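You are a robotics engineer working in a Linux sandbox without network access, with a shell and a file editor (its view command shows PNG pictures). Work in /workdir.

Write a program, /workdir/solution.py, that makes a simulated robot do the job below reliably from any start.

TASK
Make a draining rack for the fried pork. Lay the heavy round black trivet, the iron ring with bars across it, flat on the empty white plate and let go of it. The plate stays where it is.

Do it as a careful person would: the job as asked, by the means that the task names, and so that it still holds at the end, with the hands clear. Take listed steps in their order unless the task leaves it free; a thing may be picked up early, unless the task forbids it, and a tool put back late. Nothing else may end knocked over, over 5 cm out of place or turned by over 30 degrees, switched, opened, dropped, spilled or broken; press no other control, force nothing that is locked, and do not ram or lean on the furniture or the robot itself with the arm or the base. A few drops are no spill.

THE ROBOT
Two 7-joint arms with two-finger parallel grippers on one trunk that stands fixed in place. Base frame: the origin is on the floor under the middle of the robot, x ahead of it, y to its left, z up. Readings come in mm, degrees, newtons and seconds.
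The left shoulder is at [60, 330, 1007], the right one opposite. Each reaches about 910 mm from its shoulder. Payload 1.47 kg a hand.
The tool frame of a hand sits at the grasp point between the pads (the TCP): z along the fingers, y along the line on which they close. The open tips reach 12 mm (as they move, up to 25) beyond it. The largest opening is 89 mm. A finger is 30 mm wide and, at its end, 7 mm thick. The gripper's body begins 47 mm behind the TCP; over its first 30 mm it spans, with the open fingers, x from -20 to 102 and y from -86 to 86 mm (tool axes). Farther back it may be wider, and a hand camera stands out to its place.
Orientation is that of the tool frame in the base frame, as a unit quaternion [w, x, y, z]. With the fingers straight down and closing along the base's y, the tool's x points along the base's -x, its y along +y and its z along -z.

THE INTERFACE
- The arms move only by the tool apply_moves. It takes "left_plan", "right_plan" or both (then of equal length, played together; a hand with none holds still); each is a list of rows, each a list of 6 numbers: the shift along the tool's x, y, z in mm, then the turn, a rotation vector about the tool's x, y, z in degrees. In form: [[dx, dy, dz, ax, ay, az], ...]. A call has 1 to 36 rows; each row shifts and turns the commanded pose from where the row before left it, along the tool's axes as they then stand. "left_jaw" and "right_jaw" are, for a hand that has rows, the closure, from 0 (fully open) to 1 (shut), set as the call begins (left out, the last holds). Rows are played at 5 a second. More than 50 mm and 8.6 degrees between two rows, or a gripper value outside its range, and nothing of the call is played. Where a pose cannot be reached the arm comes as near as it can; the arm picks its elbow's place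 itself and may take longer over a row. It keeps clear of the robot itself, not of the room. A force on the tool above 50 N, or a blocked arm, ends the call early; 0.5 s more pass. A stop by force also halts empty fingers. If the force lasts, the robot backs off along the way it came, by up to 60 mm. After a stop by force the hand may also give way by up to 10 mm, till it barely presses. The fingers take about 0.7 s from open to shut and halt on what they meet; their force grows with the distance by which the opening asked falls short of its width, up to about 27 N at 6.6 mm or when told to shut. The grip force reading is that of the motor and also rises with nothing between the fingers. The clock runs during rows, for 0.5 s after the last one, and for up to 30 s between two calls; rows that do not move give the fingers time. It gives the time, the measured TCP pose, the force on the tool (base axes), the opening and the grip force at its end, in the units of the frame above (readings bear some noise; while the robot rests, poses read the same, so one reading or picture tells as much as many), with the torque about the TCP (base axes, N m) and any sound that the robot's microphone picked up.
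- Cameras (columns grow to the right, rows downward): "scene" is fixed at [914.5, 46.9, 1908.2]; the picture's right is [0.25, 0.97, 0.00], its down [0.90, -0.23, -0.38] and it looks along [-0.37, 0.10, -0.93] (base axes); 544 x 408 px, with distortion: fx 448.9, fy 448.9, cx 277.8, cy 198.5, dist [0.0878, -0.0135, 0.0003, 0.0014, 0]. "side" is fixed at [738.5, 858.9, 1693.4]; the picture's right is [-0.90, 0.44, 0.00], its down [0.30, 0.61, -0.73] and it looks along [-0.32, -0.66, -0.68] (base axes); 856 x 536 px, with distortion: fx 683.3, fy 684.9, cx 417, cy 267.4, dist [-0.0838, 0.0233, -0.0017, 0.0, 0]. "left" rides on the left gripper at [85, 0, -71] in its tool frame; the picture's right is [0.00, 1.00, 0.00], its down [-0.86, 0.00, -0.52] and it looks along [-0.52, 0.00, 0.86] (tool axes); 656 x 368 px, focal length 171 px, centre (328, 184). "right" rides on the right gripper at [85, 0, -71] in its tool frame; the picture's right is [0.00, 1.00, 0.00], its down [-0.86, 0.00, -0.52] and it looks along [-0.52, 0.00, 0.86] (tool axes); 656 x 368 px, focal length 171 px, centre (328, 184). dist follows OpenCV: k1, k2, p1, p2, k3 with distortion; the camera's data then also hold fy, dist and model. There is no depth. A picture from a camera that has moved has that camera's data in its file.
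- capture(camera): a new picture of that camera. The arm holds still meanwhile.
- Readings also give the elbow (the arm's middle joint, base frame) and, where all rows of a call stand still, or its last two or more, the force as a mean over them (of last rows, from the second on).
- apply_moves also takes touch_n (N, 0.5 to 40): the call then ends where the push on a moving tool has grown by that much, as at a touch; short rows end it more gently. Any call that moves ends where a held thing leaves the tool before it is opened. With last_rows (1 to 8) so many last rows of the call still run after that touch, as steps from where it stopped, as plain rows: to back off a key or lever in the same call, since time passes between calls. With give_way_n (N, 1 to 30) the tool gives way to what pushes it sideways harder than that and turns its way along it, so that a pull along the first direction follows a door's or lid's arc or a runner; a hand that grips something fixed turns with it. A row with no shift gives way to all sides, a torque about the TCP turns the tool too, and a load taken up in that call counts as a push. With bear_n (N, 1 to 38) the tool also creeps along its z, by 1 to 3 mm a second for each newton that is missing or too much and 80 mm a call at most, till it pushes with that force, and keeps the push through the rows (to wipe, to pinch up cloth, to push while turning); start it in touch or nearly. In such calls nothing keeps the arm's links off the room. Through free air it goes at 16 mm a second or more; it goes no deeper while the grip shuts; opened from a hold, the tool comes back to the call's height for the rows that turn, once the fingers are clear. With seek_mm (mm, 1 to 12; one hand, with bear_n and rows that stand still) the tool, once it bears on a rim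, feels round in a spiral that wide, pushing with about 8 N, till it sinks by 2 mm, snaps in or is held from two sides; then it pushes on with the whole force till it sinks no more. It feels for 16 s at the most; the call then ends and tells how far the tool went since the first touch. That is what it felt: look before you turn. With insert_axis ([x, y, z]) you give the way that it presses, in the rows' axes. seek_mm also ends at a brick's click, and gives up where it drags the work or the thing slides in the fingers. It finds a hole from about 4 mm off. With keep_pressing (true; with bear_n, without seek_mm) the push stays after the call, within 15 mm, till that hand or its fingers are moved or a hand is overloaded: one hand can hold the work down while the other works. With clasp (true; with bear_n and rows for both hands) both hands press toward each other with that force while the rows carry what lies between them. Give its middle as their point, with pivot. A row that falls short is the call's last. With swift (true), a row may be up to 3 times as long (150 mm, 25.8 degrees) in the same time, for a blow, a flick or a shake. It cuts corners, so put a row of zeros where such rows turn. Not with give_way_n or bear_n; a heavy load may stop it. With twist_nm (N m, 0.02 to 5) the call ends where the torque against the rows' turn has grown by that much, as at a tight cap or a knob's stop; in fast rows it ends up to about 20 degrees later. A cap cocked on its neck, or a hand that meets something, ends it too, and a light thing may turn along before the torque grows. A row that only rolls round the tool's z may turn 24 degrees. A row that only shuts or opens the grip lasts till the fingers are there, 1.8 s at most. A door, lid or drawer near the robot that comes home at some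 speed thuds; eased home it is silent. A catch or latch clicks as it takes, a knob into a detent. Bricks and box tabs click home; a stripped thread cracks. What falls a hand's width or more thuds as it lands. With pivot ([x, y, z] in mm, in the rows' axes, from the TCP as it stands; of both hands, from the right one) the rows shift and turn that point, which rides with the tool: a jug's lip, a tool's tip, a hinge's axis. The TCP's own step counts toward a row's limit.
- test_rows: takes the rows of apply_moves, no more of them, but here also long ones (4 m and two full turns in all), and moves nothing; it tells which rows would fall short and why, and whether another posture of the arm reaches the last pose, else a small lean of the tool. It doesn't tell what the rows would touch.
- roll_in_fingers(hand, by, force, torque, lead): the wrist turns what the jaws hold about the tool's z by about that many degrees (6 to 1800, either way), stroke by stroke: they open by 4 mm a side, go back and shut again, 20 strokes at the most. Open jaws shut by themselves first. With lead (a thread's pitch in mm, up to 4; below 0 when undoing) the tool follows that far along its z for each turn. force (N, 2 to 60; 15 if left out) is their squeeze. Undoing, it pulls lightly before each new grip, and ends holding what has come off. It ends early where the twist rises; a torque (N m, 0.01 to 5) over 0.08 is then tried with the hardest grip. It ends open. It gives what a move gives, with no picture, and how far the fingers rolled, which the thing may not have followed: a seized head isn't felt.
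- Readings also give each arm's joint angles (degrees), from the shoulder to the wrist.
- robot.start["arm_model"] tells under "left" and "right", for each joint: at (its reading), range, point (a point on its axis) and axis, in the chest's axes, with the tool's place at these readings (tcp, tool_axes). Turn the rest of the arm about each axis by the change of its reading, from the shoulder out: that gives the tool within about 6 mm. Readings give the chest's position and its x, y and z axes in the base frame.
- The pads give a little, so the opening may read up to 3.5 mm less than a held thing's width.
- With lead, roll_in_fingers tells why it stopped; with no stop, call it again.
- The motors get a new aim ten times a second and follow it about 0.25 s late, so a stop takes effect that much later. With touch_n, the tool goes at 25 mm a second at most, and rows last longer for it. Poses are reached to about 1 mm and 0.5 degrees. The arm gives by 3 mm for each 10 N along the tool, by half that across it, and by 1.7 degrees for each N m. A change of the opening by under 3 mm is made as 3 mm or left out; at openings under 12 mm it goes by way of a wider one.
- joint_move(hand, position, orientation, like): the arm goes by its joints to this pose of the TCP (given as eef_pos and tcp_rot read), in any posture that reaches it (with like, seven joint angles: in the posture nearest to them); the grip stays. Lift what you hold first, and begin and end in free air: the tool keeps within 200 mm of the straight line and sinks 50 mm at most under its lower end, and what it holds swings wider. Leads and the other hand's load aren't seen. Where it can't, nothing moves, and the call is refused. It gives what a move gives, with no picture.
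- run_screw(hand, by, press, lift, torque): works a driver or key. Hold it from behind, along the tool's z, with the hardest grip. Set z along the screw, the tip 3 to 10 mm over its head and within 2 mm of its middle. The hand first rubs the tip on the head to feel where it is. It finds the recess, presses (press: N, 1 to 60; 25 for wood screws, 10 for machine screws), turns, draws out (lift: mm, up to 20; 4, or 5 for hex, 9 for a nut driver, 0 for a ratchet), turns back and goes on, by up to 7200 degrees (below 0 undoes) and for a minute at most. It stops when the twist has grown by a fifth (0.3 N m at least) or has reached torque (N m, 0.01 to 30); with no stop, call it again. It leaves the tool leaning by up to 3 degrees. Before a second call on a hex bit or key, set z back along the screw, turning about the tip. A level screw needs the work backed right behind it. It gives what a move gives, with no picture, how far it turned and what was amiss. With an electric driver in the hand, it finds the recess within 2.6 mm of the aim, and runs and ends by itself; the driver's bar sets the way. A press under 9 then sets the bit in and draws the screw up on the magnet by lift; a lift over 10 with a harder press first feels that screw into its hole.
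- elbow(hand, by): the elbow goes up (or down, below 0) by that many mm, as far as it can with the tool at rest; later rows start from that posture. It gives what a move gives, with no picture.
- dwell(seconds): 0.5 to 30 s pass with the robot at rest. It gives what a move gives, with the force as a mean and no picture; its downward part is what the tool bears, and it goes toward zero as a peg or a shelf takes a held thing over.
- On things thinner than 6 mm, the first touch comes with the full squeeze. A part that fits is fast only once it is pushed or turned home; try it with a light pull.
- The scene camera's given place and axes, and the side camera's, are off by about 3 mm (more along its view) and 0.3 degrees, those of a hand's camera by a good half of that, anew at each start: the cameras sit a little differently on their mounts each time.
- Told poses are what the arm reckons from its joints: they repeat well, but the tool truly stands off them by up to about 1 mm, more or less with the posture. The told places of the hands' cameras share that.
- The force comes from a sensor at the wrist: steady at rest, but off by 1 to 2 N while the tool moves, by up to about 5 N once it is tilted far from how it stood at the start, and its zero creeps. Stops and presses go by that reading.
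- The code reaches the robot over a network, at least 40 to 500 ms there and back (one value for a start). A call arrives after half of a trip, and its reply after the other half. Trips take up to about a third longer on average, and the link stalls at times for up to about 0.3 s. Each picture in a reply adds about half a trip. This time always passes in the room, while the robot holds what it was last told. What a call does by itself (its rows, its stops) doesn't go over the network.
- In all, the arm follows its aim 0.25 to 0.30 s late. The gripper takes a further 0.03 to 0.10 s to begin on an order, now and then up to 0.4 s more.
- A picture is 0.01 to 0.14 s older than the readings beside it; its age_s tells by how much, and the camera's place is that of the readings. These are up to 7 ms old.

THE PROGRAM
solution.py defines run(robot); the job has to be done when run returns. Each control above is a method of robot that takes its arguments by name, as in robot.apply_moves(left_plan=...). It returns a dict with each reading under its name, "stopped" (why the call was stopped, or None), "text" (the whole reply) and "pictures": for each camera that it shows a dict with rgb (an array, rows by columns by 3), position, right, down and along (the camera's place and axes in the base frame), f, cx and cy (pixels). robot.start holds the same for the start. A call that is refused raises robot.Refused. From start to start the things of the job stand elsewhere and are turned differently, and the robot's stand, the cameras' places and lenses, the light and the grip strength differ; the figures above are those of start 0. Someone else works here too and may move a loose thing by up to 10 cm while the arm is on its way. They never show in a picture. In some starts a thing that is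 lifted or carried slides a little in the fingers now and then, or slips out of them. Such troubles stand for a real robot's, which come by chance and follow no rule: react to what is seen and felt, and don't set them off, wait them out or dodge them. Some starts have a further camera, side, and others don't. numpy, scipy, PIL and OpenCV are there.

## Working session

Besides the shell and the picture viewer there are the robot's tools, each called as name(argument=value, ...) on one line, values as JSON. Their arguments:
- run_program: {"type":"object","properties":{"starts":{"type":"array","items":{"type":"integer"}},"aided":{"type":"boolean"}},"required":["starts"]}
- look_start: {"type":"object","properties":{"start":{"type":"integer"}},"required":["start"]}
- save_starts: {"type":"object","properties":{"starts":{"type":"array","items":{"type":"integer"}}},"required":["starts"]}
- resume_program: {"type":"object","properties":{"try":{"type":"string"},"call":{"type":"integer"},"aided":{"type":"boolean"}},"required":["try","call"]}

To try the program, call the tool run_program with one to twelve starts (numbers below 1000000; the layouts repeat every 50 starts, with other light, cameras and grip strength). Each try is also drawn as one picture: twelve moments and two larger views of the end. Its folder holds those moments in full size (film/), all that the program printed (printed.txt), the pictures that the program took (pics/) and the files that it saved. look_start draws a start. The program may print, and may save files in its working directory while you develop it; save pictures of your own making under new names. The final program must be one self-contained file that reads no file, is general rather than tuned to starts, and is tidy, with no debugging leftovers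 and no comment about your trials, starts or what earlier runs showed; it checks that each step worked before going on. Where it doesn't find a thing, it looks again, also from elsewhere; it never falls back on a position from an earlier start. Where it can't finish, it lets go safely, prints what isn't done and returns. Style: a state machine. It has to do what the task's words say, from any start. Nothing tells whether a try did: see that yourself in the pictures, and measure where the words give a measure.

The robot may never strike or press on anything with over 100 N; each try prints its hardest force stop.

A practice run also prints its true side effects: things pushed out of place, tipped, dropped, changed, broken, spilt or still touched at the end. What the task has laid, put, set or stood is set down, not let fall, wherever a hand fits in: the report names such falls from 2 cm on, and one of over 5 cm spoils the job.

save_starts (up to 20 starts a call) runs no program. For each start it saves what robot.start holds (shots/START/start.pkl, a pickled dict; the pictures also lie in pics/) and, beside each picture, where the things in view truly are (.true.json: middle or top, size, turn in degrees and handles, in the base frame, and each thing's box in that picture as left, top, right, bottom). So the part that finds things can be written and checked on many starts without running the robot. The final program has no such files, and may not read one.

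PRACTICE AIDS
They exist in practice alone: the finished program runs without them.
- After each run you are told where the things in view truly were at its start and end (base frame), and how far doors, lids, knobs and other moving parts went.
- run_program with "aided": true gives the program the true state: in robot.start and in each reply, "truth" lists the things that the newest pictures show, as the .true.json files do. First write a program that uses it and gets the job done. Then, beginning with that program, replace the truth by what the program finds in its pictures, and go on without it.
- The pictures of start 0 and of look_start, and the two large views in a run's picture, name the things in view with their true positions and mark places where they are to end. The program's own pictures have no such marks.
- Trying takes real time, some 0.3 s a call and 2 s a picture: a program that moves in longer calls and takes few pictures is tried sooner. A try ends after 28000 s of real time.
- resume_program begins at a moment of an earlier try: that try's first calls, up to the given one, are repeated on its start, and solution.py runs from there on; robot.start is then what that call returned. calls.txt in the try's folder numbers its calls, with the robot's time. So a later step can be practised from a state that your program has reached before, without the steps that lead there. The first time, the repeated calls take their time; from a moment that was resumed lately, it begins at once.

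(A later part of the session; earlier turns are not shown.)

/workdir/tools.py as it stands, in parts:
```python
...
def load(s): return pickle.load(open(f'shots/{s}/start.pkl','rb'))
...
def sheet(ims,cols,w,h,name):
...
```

```bash
cd /workdir; grep -v '^jm\|^\[' runs/009_start18/printed.txt | cut -c1-150 | head -62
```

```text
===  ((30, 0), (30, 0)) 0
   TRUE [646.0, 145.0, 859.0] 11.0 0 [850.0, 868.0]
   TRUE [646.0, 145.0, 859.0] 11.0 0 [850.0, 868.0]
  touch height over model -1.5578147715833666
  touch height over model -1.4328147715834803
in  | d [-0.2 -0.  -0.1] rot 0.2 sq 0.2 Fz 0.4 gap 45.2 | d [ 0.2  0.  -0.4] rot 0.1 sq 0.0 Fz 0.2 gap 45.5 
in  | d [-0.3 -0.1 -0.3] rot 0.2 sq 0.4 Fz 0.1 gap 45.2 | d [ 0.4 -0.5 -0.5] rot 0.1 sq 0.0 Fz 0.2 gap 45.9 
in  | d [-0.   1.  -0.5] rot 0.4 sq 2.1 Fz -0.3 gap 45.5 | d [ 1.2 -0.6 -1.1] rot 0.2 sq 2.2 Fz -0.6 gap 46.5 
in  | d [ 0.2  2.3 -0.5] rot 0.5 sq 3.8 Fz -0.5 gap 45.9 | d [ 1.  -1.9 -1.1] rot 0.2 sq 3.5 Fz -1.3 gap 46.5 
in  | d [ 0.1  3.3 -0.5] rot 0.5 sq 5.6 Fz -1.8 gap 46.5 | d [ 1.  -2.8 -1.1] rot 0.4 sq 5.1 Fz -0.6 gap 46.9 
in  | d [ 0.7  4.4 -0.5] rot 0.7 sq 7.0 Fz -1.3 gap 46.5 | d [ 1.6 -4.1 -1.6] rot 0.6 sq 6.1 Fz -1.4 gap 46.9 
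in  | d [ 0.8  5.9 -0.7] rot 0.8 sq 7.7 Fz -1.6 gap 46.9 | d [ 1.6 -5.5 -1.7] rot 0.6 sq 7.3 Fz -1.3 gap 47.2 
in  | d [ 1.   7.1 -0.7] rot 0.9 sq 8.9 Fz -1.1 gap 46.9 | d [ 1.9 -6.6 -2.1] rot 0.6 sq 8.4 Fz -1.6 gap 47.5 
in  | d [ 1.5  8.1 -0.8] rot 1.1 sq 10.6 Fz -1.7 gap 47.2 | d [ 2.4 -7.7 -2.7] rot 0.8 sq 9.5 Fz -1.9 gap 47.5 
   TRUE [647.0, 144.0, 859.0] 12.0 0 [850.0, 868.0]
lift  | d [ 1.5  7.6 -1.9] rot 1.1 sq 10.9 Fz -2.7 gap 47.2 | d [ 2.6 -7.7 -3.6] rot 0.9 sq 10.5 Fz -2.7 gap 47.9 
   TRUE [647.0, 144.0, 888.0] 12.0 0 [879.0, 898.0]
carry  | d [ 1.6  7.5 -2.8] rot 1.0 sq 10.7 Fz -2.5 gap 47.2 | d [ 2.2 -7.9 -3.1] rot 0.7 sq 10.0 Fz -2.4 gap 47.5 
   TRUE [627.0, 64.0, 888.0] 12.0 1 [878.0, 898.0]
carry  | d [ 0.6  7.9 -2.1] rot 1.1 sq 10.7 Fz -2.5 gap 47.2 | d [ 2.  -7.9 -3.8] rot 0.9 sq 10.5 Fz -2.3 gap 47.9 
   TRUE [647.0, 144.0, 888.0] 12.0 1 [877.0, 900.0]
dwell  | d [ 0.6  7.8 -2. ] rot 1.1 sq 10.5 Fz -2.5 gap 47.2 | d [ 2.1 -7.9 -3.6] rot 0.8 sq 10.5 Fz -2.5 gap 47.9 
   TRUE [647.0, 144.0, 888.0] 12.0 1 [877.0, 900.0]
down  | d [ 0.8  8.  -1.2] rot 1.0 sq 9.7 Fz -1.7 gap 47.2 | d [ 2.2 -7.7 -2.7] rot 0.8 sq 9.9 Fz -1.5 gap 47.5 
out  | d [-0.2  0.2 -0.3] rot 0.2 sq 0.2 Fz 0.1 gap 45.2 | d [ 0.1 -0.6 -0.2] rot 0.1 sq -0.4 Fz 0.2 gap 45.5 
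===  ((48, 5), (20, 5)) 5
   TRUE [646.0, 145.0, 859.0] 11.0 0 [850.0, 868.0]
   TRUE [646.0, 145.0, 859.0] 11.0 0 [850.0, 868.0]
  touch height over model -1.503207028748534
  touch height over model -1.257620109966183
in  | d [-0.2 -0.5 -0.1] rot 0.1 sq -0.1 Fz 0.4 gap 45.2 | d [-0.6 -1.2 -0.3] rot 0.2 sq -0.3 Fz 0.0 gap 45.5 
in  | d [ 0.1 -0.1  0.1] rot 0.1 sq 0.0 Fz 0.4 gap 45.2 | d [-0.4 -1.4 -0.5] rot 0.2 sq 1.3 Fz 0.1 gap 45.9 
in  | d [ 0.1  0.5 -0.4] rot 0.1 sq 2.2 Fz -1.8 gap 45.5 | d [ 0.  -1.3 -0.5] rot 0.2 sq 1.6 Fz 0.0 gap 45.9 
in  | d [0.3 1.8 0.1] rot 0.3 sq 3.5 Fz -1.8 gap 45.9 | d [-0.2 -2.6 -0.6] rot 0.3 sq 3.6 Fz 0.4 gap 46.5 
in  | d [0.3 2.4 0. ] rot 0.4 sq 4.7 Fz -2.2 gap 46.5 | d [-0.2 -3.2 -1.3] rot 0.4 sq 5.2 Fz -0.7 gap 46.9 
in  | d [ 0.4  2.8 -0.4] rot 0.3 sq 4.8 Fz -1.9 gap 46.5 | d [-0.  -4.1 -2. ] rot 0.4 sq 5.0 Fz -0.7 gap 46.9 
in  | d [-0.1  3.  -0.6] rot 0.3 sq 4.0 Fz -2.2 gap 45.9 | d [ 0.4 -3.2 -1.8] rot 0.3 sq 2.8 Fz -0.9 gap 45.5 
in  | d [ 0.2  3.4 -0.1] rot 0.3 sq 4.9 Fz -2.1 gap 46.5 | d [ 0.2 -3.6 -2.1] rot 0.2 sq 4.9 Fz -1.0 gap 45.9 
in  | d [ 0.4  4.2 -0.9] rot 0.2 sq 3.9 Fz -2.0 gap 45.9 | d [ 1.  -4.1 -1.3] rot 0.4 sq 3.0 Fz -0.4 gap 43.6 
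   TRUE [647.0, 154.0, 864.0] 13.0 5 [846.0, 883.0]
lift  | d [-0.2  1.2  0.2] rot 0.1 sq 3.6 Fz -2.2 gap 45.9 | d [-0.2 -2.5 -3.4] rot 0.2 sq 3.2 Fz -2.8 gap 45.5 
   TRUE [647.0, 155.0, 893.0] 13.0 7 [870.0, 917.0]
carry  | d [-0.2  1.5  0.3] rot 0.1 sq 3.7 Fz -1.9 gap 45.9 | d [-0.2 -2.1 -2.6] rot 0.2 sq 3.0 Fz -2.7 gap 45.5 
   TRUE [627.0, 75.0, 894.0] 13.0 7 [869.0, 919.0]
carry  | d [-0.7  1.6  0.5] rot 0.2 sq 3.7 Fz -2.0 gap 45.9 | d [-0.3 -2.  -3.3] rot 0.2 sq 3.2 Fz -2.8 gap 45.5 
   TRUE [647.0, 155.0, 893.0] 13.0 8 [866.0, 921.0]
dwell  | d [-0.7  1.5  0.5] rot 0.2 sq 3.4 Fz -1.9 gap 45.9 | d [-0.4 -2.1 -3.3] rot 0.2 sq 3.3 Fz -3.0 gap 45.5 
   TRUE [647.0, 155.0, 894.0] 13.0 8 [866.0, 921.0]
down  | d [0.2 1.1 0.5] rot 0.2 sq 3.9 Fz -1.5 gap 45.9 | d [ 0.5 -2.  -0.2] rot 0.3 sq 2.5 Fz -0.5 gap 45.5 
out  | d [-0.5 -0.7  0.1] rot 0.1 sq 0.7 Fz -0.9 gap 45.5 | d [ 0.2 -0.4  0.1] rot 0.3 sq -0.4 Fz 0.2 gap 44.9 
===  ((52, 15), (20, 20)) 5
   TRUE [646.0, 151.0, 859.0] 14.0 0 [850.0, 868.0]
   TRUE [646.0, 151.0, 859.0] 14.0 0 [850.0, 868.0]
  touch height over model -1.2066283603044212
  touch height over model -1.062538055329469
in  | d [-0.8  0.2  0.4] rot 0.2 sq 0.1 Fz 0.2 gap 45.2 | d [ 0.3 -0.6 -0.6] rot 0.2 sq 0.1 Fz 0.1 gap 44.9 
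in  | d [-1.  -0.2  0.2] rot 0.2 sq 0.0 Fz 0.1 gap 45.2 | d [ 0.4 -0.9 -0.8] rot 0.2 sq 1.7 Fz -0.1 gap 45.2 
in  | d [-0.8  0.7  0. ] rot 0.1 sq 0.9 Fz -0.5 gap 45.5 | d [ 0.4 -1.4 -0.8] rot 0.2 sq 2.6 Fz 0.2 gap 45.2 
in  | d [-0.5  1.7 -0.4] rot 0.2 sq 2.5 Fz -1.3 gap 45.5 | d [ 0.5 -2.3 -1.1] rot 0.3 sq 3.5 Fz 0.2 gap 45.5 
in  | d [-0.5  3.1 -0.4] rot 0.3 sq 4.2 Fz -2.0 gap 45.9 | d [ 0.3 -3.4 -1.3] rot 0.4 sq 4.7 Fz 0.0 gap 45.5 
in  | d [ 0.   3.6 -0.5] rot 0.3 sq 4.1 Fz -2.0 gap 45.9 | d [ 0.6 -3.4 -2.5] rot 0.5 sq 4.9 Fz -0.6 gap 45.5 
in  | d [-0.1  3.9 -0.5] rot 0.3 sq 4.3 Fz -2.1 gap 45.9 | d [ 0.5 -3.8 -2.7] rot 0.6 sq 5.1 Fz -1.1 gap 45.5 
```

```bash
cd /workdir; grep -v '^jm\|^\[' runs/009_start18/printed.txt | cut -c1-170 | sed -n 63,76p;  python3 -c "
from tools import *
L=pickle.load(open('runs/009_start18/log.pkl','rb'))
ims=[]
for tag,r in L:
    if tag in('up',):
        for k,cam in r['pictures'].items(): ims.append((tag+k,cam['rgb']))
sheet(ims,3,656,380,'a.png')"
```

```text
in  | d [-0.   4.2 -1.2] rot 0.3 sq 5.2 Fz -2.9 gap 46.5 | d [ 1.2 -3.9 -2.8] rot 0.5 sq 5.6 Fz -1.1 gap 45.9 
in  | d [-0.5  4.6 -1.5] rot 0.5 sq 5.8 Fz -3.3 gap 46.5 | d [ 0.8 -4.3 -2.5] rot 0.5 sq 6.4 Fz -1.1 gap 45.9 
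   TRUE [646.0, 158.0, 861.0] 15.0 2 [848.0, 875.0]
lift  | d [-0.6  0.2 -0.2] rot 0.2 sq 0.3 Fz -1.9 gap 45.5 | d [-0.2 -0.  -1.4] rot 0.3 sq 0.1 Fz -0.1 gap 44.9 
   TRUE [646.0, 159.0, 875.0] 16.0 15 [836.0, 915.0]
carry  | d [-0.3  0.3  0.1] rot 0.2 sq 0.5 Fz -2.2 gap 45.5 | d [-0.2  0.2 -0.6] rot 0.3 sq -0.3 Fz 0.1 gap 44.9 
   TRUE [628.0, 77.0, 873.0] 16.0 16 [830.0, 915.0]
carry  | d [-0.1  0.2  0.3] rot 0.2 sq 0.1 Fz 0.1 gap 45.2 | d [-0.2 -0.7 -1.2] rot 0.2 sq -0.1 Fz 0.1 gap 44.9 
   TRUE [626.0, 81.0, 853.0] 20.0 6 [831.0, 875.0]
dwell  | d [-0.1  0.2  0.4] rot 0.2 sq -0.2 Fz 0.0 gap 45.2 | d [-0.3 -0.7 -1.2] rot 0.2 sq 0.1 Fz 0.3 gap 44.9 
   TRUE [626.0, 81.0, 853.0] 20.0 6 [831.0, 875.0]
down  | d [-0.7  0.2  0.8] rot 0.2 sq -0.0 Fz 0.0 gap 45.2 | d [ 2.4 -3.4  4.7] rot 0.2 sq 4.1 Fz 6.7 gap 45.9 
out  | d [-0.5  0.8  0.2] rot 0.2 sq -0.2 Fz 0.1 gap 45.2 | d [-0.2 -0.6 -0.1] rot 0.3 sq -0.8 Fz 2.1 gap 45.5 
===  ((45, 40), (30, 30)) 5
```

View /workdir/a.png

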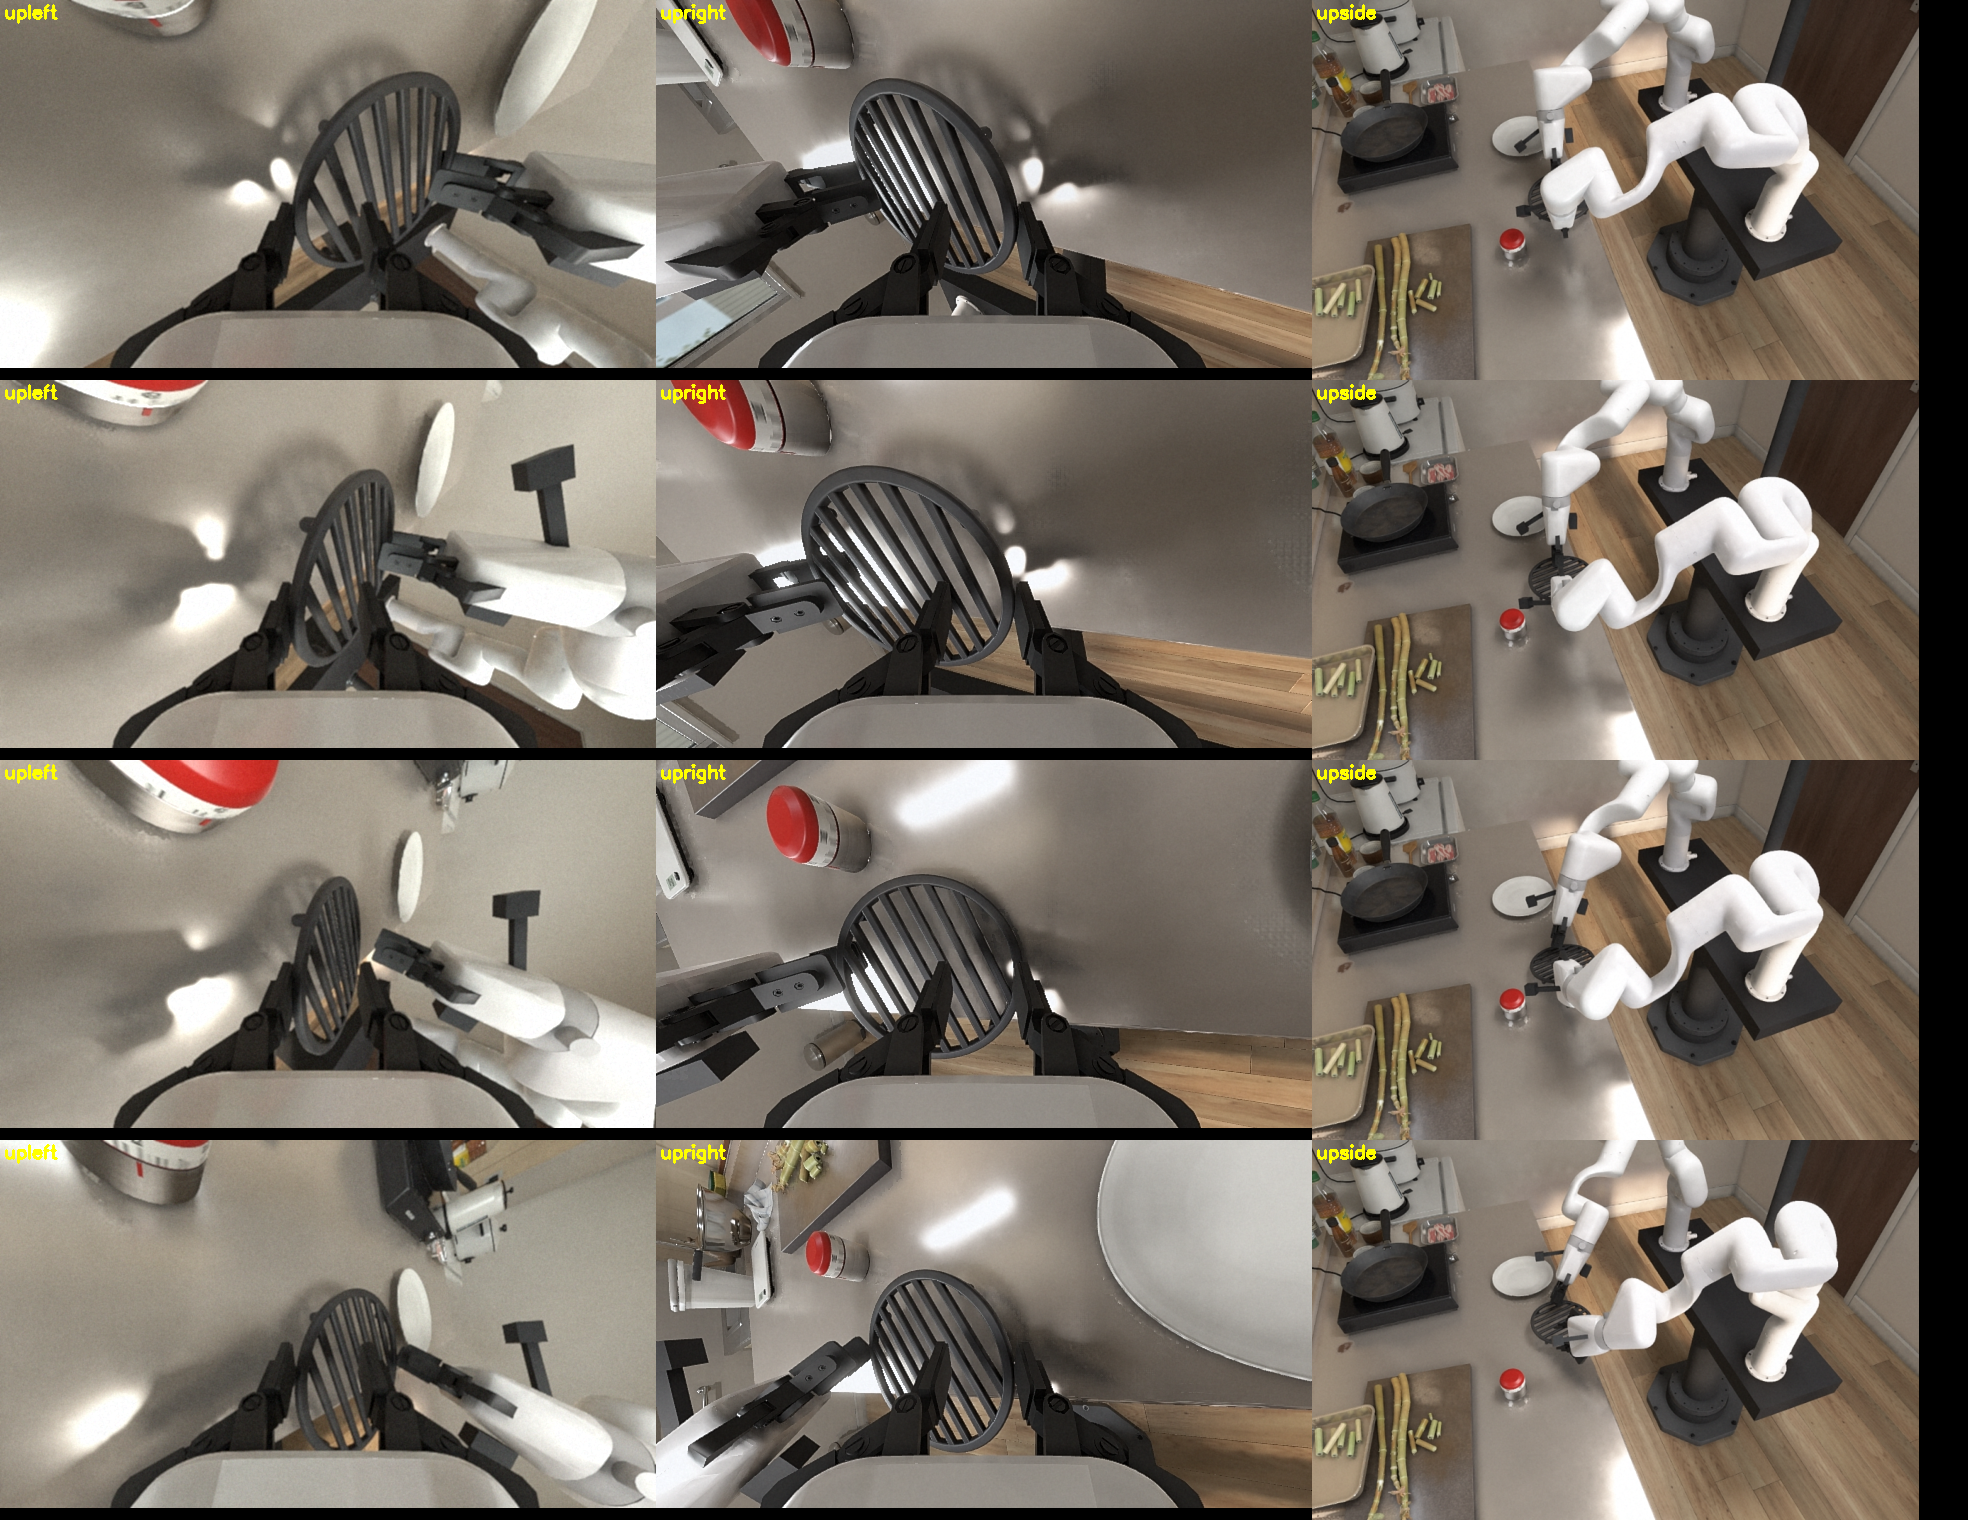

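```bash
cd /workdir && ls && cat lib0.py && cat tools.py && echo ------- && sed -n '/^def hand/,$p' solution.py && echo ---- && cat reach0.py
```

```text
a.png
lib0.py
pics
reach0.py
runs
sheet1.png
sheet2.png
shots
solution.py
start0
tools.py
tr.png
import numpy as np, pickle, time
from scipy.spatial.transform import Rotation as Rot
def pose(r,h):
    w,x,y,z=r[h+'_tcp_rot']
    return np.array(r[h+'_eef_pos'],float),Rot.from_quat([x,y,z,w]).as_matrix()
def quat(R):
    x,y,z,w=Rot.from_matrix(R).as_quat(); return [float(w),float(x),float(y),float(z)]
def toolR(yaw,tilt):
    a,t=np.radians(yaw),np.radians(tilt)
    d=np.array([np.cos(a),np.sin(a),0]);up=np.array([0,0,1.])
    x=d*np.cos(t)+up*np.sin(t); z=d*np.sin(t)-up*np.cos(t)
    return np.stack([x,np.cross(z,x),z],1)
def rows(p,R,p1,R1,step=40,turn=7,nmin=1):
    rv=Rot.from_matrix(R.T@R1).as_rotvec()
    n=int(max(nmin,np.ceil(np.linalg.norm(p1-p)/step),np.ceil(np.degrees(np.linalg.norm(rv))/turn)))
    out=[];d=Rot.from_rotvec(rv/n).as_matrix()
    for i in range(n):
        out.append([float(v) for v in np.r_[R.T@(p1-p)/n,np.degrees(rv/n)]]);R=R@d
    return out
class Bot:
    def __init__(s,robot): s.r=robot; s.last=robot.start; s.log=[]
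    def note(s,r,tag=''):
        s.last=r; s.log.append((tag,r)); 
        return r
    def go(s,h,p1,R1=None,jaw=None,step=40,pad=0,**k):
        p,R=pose(s.last,h)
        if R1 is None:R1=R
        rw=rows(p,R,np.array(p1,float),R1,step)+[[0]*6]*pad
        k[h+'_plan']=rw
        if jaw is not None:k[h+'_jaw']=jaw
        r=s.note(s.r.apply_moves(**k))
        s.show(h,'go',p1)
        return r
    def show(s,h,tag,aim=None):
        r=s.last
        print(tag,aim,'t',r['time'],r[h+'_eef_pos'],'F',r[h+'_wrist_force'],'M',r[h+'_moment'],'gap',r[h+'_finger_gap'],r[h+'_gripper_force'],r['stopped'],list(r.get('pictures',{})))
    def jm(s,h,p,R,like=None):
        k={} if like is None else {'like':like}
        s.note(s.r.joint_move(hand=h,position=[float(v) for v in p],orientation=quat(R),**k)); s.show(h,'jm',p); print(s.last[h+'_joint angles'])
    def cap(s,c,tag):
        r=s.r.capture(camera=c); s.log.append((tag,r)); return r
import pickle, json, numpy as np, cv2, glob, os
def load(s): return pickle.load(open(f'shots/{s}/start.pkl','rb'))
def truth(s):
    t={}
    for f in glob.glob(f'shots/{s}/pics/*.true.json'):
        for th in json.load(open(f))['things']: t[th['name']]=th
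    return t
def starts(): return sorted(int(x) for x in os.listdir('shots'))
def sheet(ims,cols,w,h,name):
    rows=(len(ims)+cols-1)//cols
    S=np.zeros((rows*h,cols*w,3),np.uint8)
    for i,(lab,im) in enumerate(ims):
        k=min(w/im.shape[1],h/im.shape[0])
        im=cv2.resize(im,None,fx=k,fy=k,interpolation=cv2.INTER_AREA if k<1 else cv2.INTER_CUBIC)[:h,:w].copy()
        cv2.putText(im,str(lab),(4,18),0,0.6,(255,255,0),2)
        S[i//cols*h:i//cols*h+im.shape[0],i%cols*w:i%cols*w+im.shape[1]]=im
    cv2.imwrite(name,S[...,::-1])
def project(cam,P):
    P=np.asarray(P,float)-np.asarray(cam['position'],float)
    z=P@np.asarray(cam['along']); x=P@np.asarray(cam['right'])/z; y=P@np.asarray(cam['down'])/z
    if cam.get('dist') is not None:
        k1,k2,p1,p2,k3=cam['dist']; r2=x*x+y*y; g=1+r2*(k1+r2*(k2+r2*k3))
        x,y=x*g+2*p1*x*y+p2*(r2+2*x*x), y*g+p1*(r2+2*y*y)+2*p2*x*y
    return cam['cx']+cam['f']*x, cam['cy']+cam.get('fy',cam['f'])*y
def rect(cam,c,z,half,res,yaw=0):
    a=np.arange(-half,half,res); U,V=np.meshgrid(a,-a)
    cs,sn=np.cos(np.radians(yaw)),np.sin(np.radians(yaw))
    P=np.stack([c[0]+cs*U-sn*V,c[1]+sn*U+cs*V,np.full(U.shape,z)],-1)
    u,v=project(cam,P)
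    return cv2.remap(cam['rgb'],u.astype('f4'),v.astype('f4'),cv2.INTER_CUBIC)
-------
def hand(h,c,yaw,lean,rake,gap=40,out=0,low=854,fw=0):
    a,t,k=np.radians([yaw,lean,rake])
    f=np.array([np.cos(a),np.sin(a),0]); u=-SIDE[h]*np.array([-np.sin(a),np.cos(a),0])
    n=u*np.cos(t)+UP*np.sin(t); s=u*np.sin(t)-UP*np.cos(t)
    Z=s*np.cos(k)+f*np.sin(k); X=f*np.cos(k)-s*np.sin(k)
    e=max(0,(6-7*np.sin(t))/np.cos(t))
    corner=np.r_[c[:2],0]-(90+out)*u+e*np.sin(t)*u+UP*(low+7*np.sin(t))+f*fw
    corner=corner-f*min(15*np.cos(k),(e/2+1)/np.tan(k+1e-6))
    return corner+15*X-24.2*Z+n*gap/2,np.stack([X,np.cross(Z,X),Z],1),u
def run(robot):
    b=Bot(robot); cmd={}; zero={}
    def tr(n='trivet'):
        for cam in ('scene','left','right'):
            r=b.cap(cam,'s'); t=[t for t in r['truth'] if t['name']==n]
            if t: t=t[0];print('   TRUE',t['centre'],t['yaw'],t['tilt'],t['foot_top_z']); return t
    def rep(tag):
        if tag in('up','touch','jaw'): return
        o=''
        for h in SIDE:
            p,R=pose(b.last,h); F=np.array(b.last[h+'_wrist_force'])-zero.get(h,0)
            o+=' | d %s rot %.1f sq %.1f Fz %.1f gap %.1f'%(np.round(p-cmd[h][0],1),np.degrees(Rot.from_matrix(R.T@cmd[h][1]).magnitude()),-F@U[h],F[2],b.last[h+'_finger_gap'])
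        print(tag,o,(b.last['stopped'] or '')[:70])
    def mv(tag,d,step=10,pad=0,**k):
        n=int(np.ceil(max(np.linalg.norm(v) for v in d.values())/step+1e-6))
        for h in d:
            p,R=cmd[h]; k[h+'_plan']=rows(p,R,p+d[h],R,nmin=n)+[[0]*6]*pad; cmd[h]=(p+d[h],R)
        b.note(robot.apply_moves(**k))
        if b.last['stopped']:
            for h in d: cmd[h]=(pose(b.last,h)[0],cmd[h][1])
        rep(tag)
    al=lambda v:{h:np.array(v,float) for h in SIDE}
    for post,fw in ((((30,0),(30,0)),0),(((48,5),(20,5)),5),(((52,15),(20,20)),5),(((45,40),(30,30)),5)):
        print('=== ',post,fw)
        T=tr(); c=np.array(T['centre']); U={}; zero.clear()
        for h,(l,r) in zip(SIDE,post):
            p,R,U[h]=hand(h,c,-10,l,r,gap=45,out=12,low=960,fw=fw)
            b.jm(h,p,R,like=[0,30,0,70,0,90,0]); cmd[h]=(p,R)
        mv('jaw',al([0,0,-85]),30,pad=2,left_jaw=.49,right_jaw=.49)
        T=tr(); 
        for h in SIDE: zero[h]=np.array(b.last[h+'_wrist_force'])
        b.cap('left','pre');b.cap('right','pre')
        for h,(l,r) in zip(SIDE,post):
            mv('touch',{h:np.array([0,0,-35.])},3,touch_n=2)
            p0=hand(h,c,-10,l,r,gap=b.last[h+'_finger_gap'],out=12,low=850,fw=fw)[0]
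            print('  touch height over model',pose(b.last,h)[0][2]-p0[2])
            mv('up',{h:np.array([0,0,3.])})
        for h in SIDE: zero[h]=np.array(b.last[h+'_wrist_force'])
        mv('in',{h:U[h]*14 for h in SIDE},2,pad=2)
        for i in range(8):
            mv('in',{h:U[h]*1.5 for h in SIDE},2,pad=2)
            if np.mean([-(np.array(b.last[h+'_wrist_force'])-zero[h])@U[h] for h in SIDE])>10: break
        tr()
        mv('lift',al([0,0,30]),4,pad=2); tr()
        b.cap('left','up');b.cap('right','up');b.cap('side','up')
        mv('carry',al([-20,-80,0]),12,pad=2); tr()
        mv('carry',al([20,80,0]),12,pad=2); tr()
        b.note(robot.dwell(seconds=10)); rep('dwell'); tr()
        mv('down',al([0,0,-30]),4,pad=2)
        mv('out',{h:U[h]*-20 for h in SIDE},2)
        mv('up',al([0,0,100]),30)
    pickle.dump(b.log,open('log.pkl','wb'))
----
from tools import *
UP=np.array([0,0,1.])
S={1:np.array([60,330,1007.]),-1:np.array([60,-330,1007.])}
def hand(side,c,yaw,lean,rake,gap=40,z=860):
    a,t,k=np.radians([yaw,lean,rake])
    f=np.array([np.cos(a),np.sin(a),0]); u=-side*np.array([-np.sin(a),np.cos(a),0])
    n=u*np.cos(t)+UP*np.sin(t); s=u*np.sin(t)-UP*np.cos(t)
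    Z=s*np.cos(k)+f*np.sin(k); X=f*np.cos(k)-s*np.sin(k)
    corner=np.r_[c[:2],z]-90*u+4*s
    corner=corner-f*min(15*np.cos(k),2/np.tan(k+1e-6))
    return corner+15*X-24*Z+n*gap/2,Z
def margin(side,p,Z):
    d=S[side]-(p-246.8*Z);D=np.linalg.norm(d);perp=np.sqrt(1-(d@Z/D)**2)
    return 649-np.sqrt(D*D+76**2-2*D*76*perp)
yaws=np.arange(-60,61,5)
post=[(l,r) for l in (20,25,30,35,40,45) for r in range(0,50,5)]
for s in starts():
    t=truth(s);A=np.array(t['trivet']['centre']);B=np.array(t['side plate']['centre'])
    best=[]
    M={(sd,i):np.array([[margin(sd,*hand(sd,c,y,l,r,z=z)) for y in yaws] for l,r in post]) for sd in (1,-1) for i,(c,z) in enumerate(((A,890),(B,890)))}
    cost=np.array([r+0.3*abs(l-30) for l,r in post])
    for ia in range(len(yaws)):
        for ib in range(len(yaws)):
            tot=0;ch=[]
            for sd in (1,-1):
                m=np.minimum(M[sd,0][:,ia],M[sd,1][:,ib])
                cc=cost+np.maximum(0,15-m)*10; k=cc.argmin(); tot+=cc[k]**2; ch.append((post[k],round(m[k])))
            best.append((tot+0.05*(yaws[ia]-yaws[ib])**2,int(yaws[ia]),int(yaws[ib]),ch))
    print(s,A[:2],B[:2],min(best)[1:])
```

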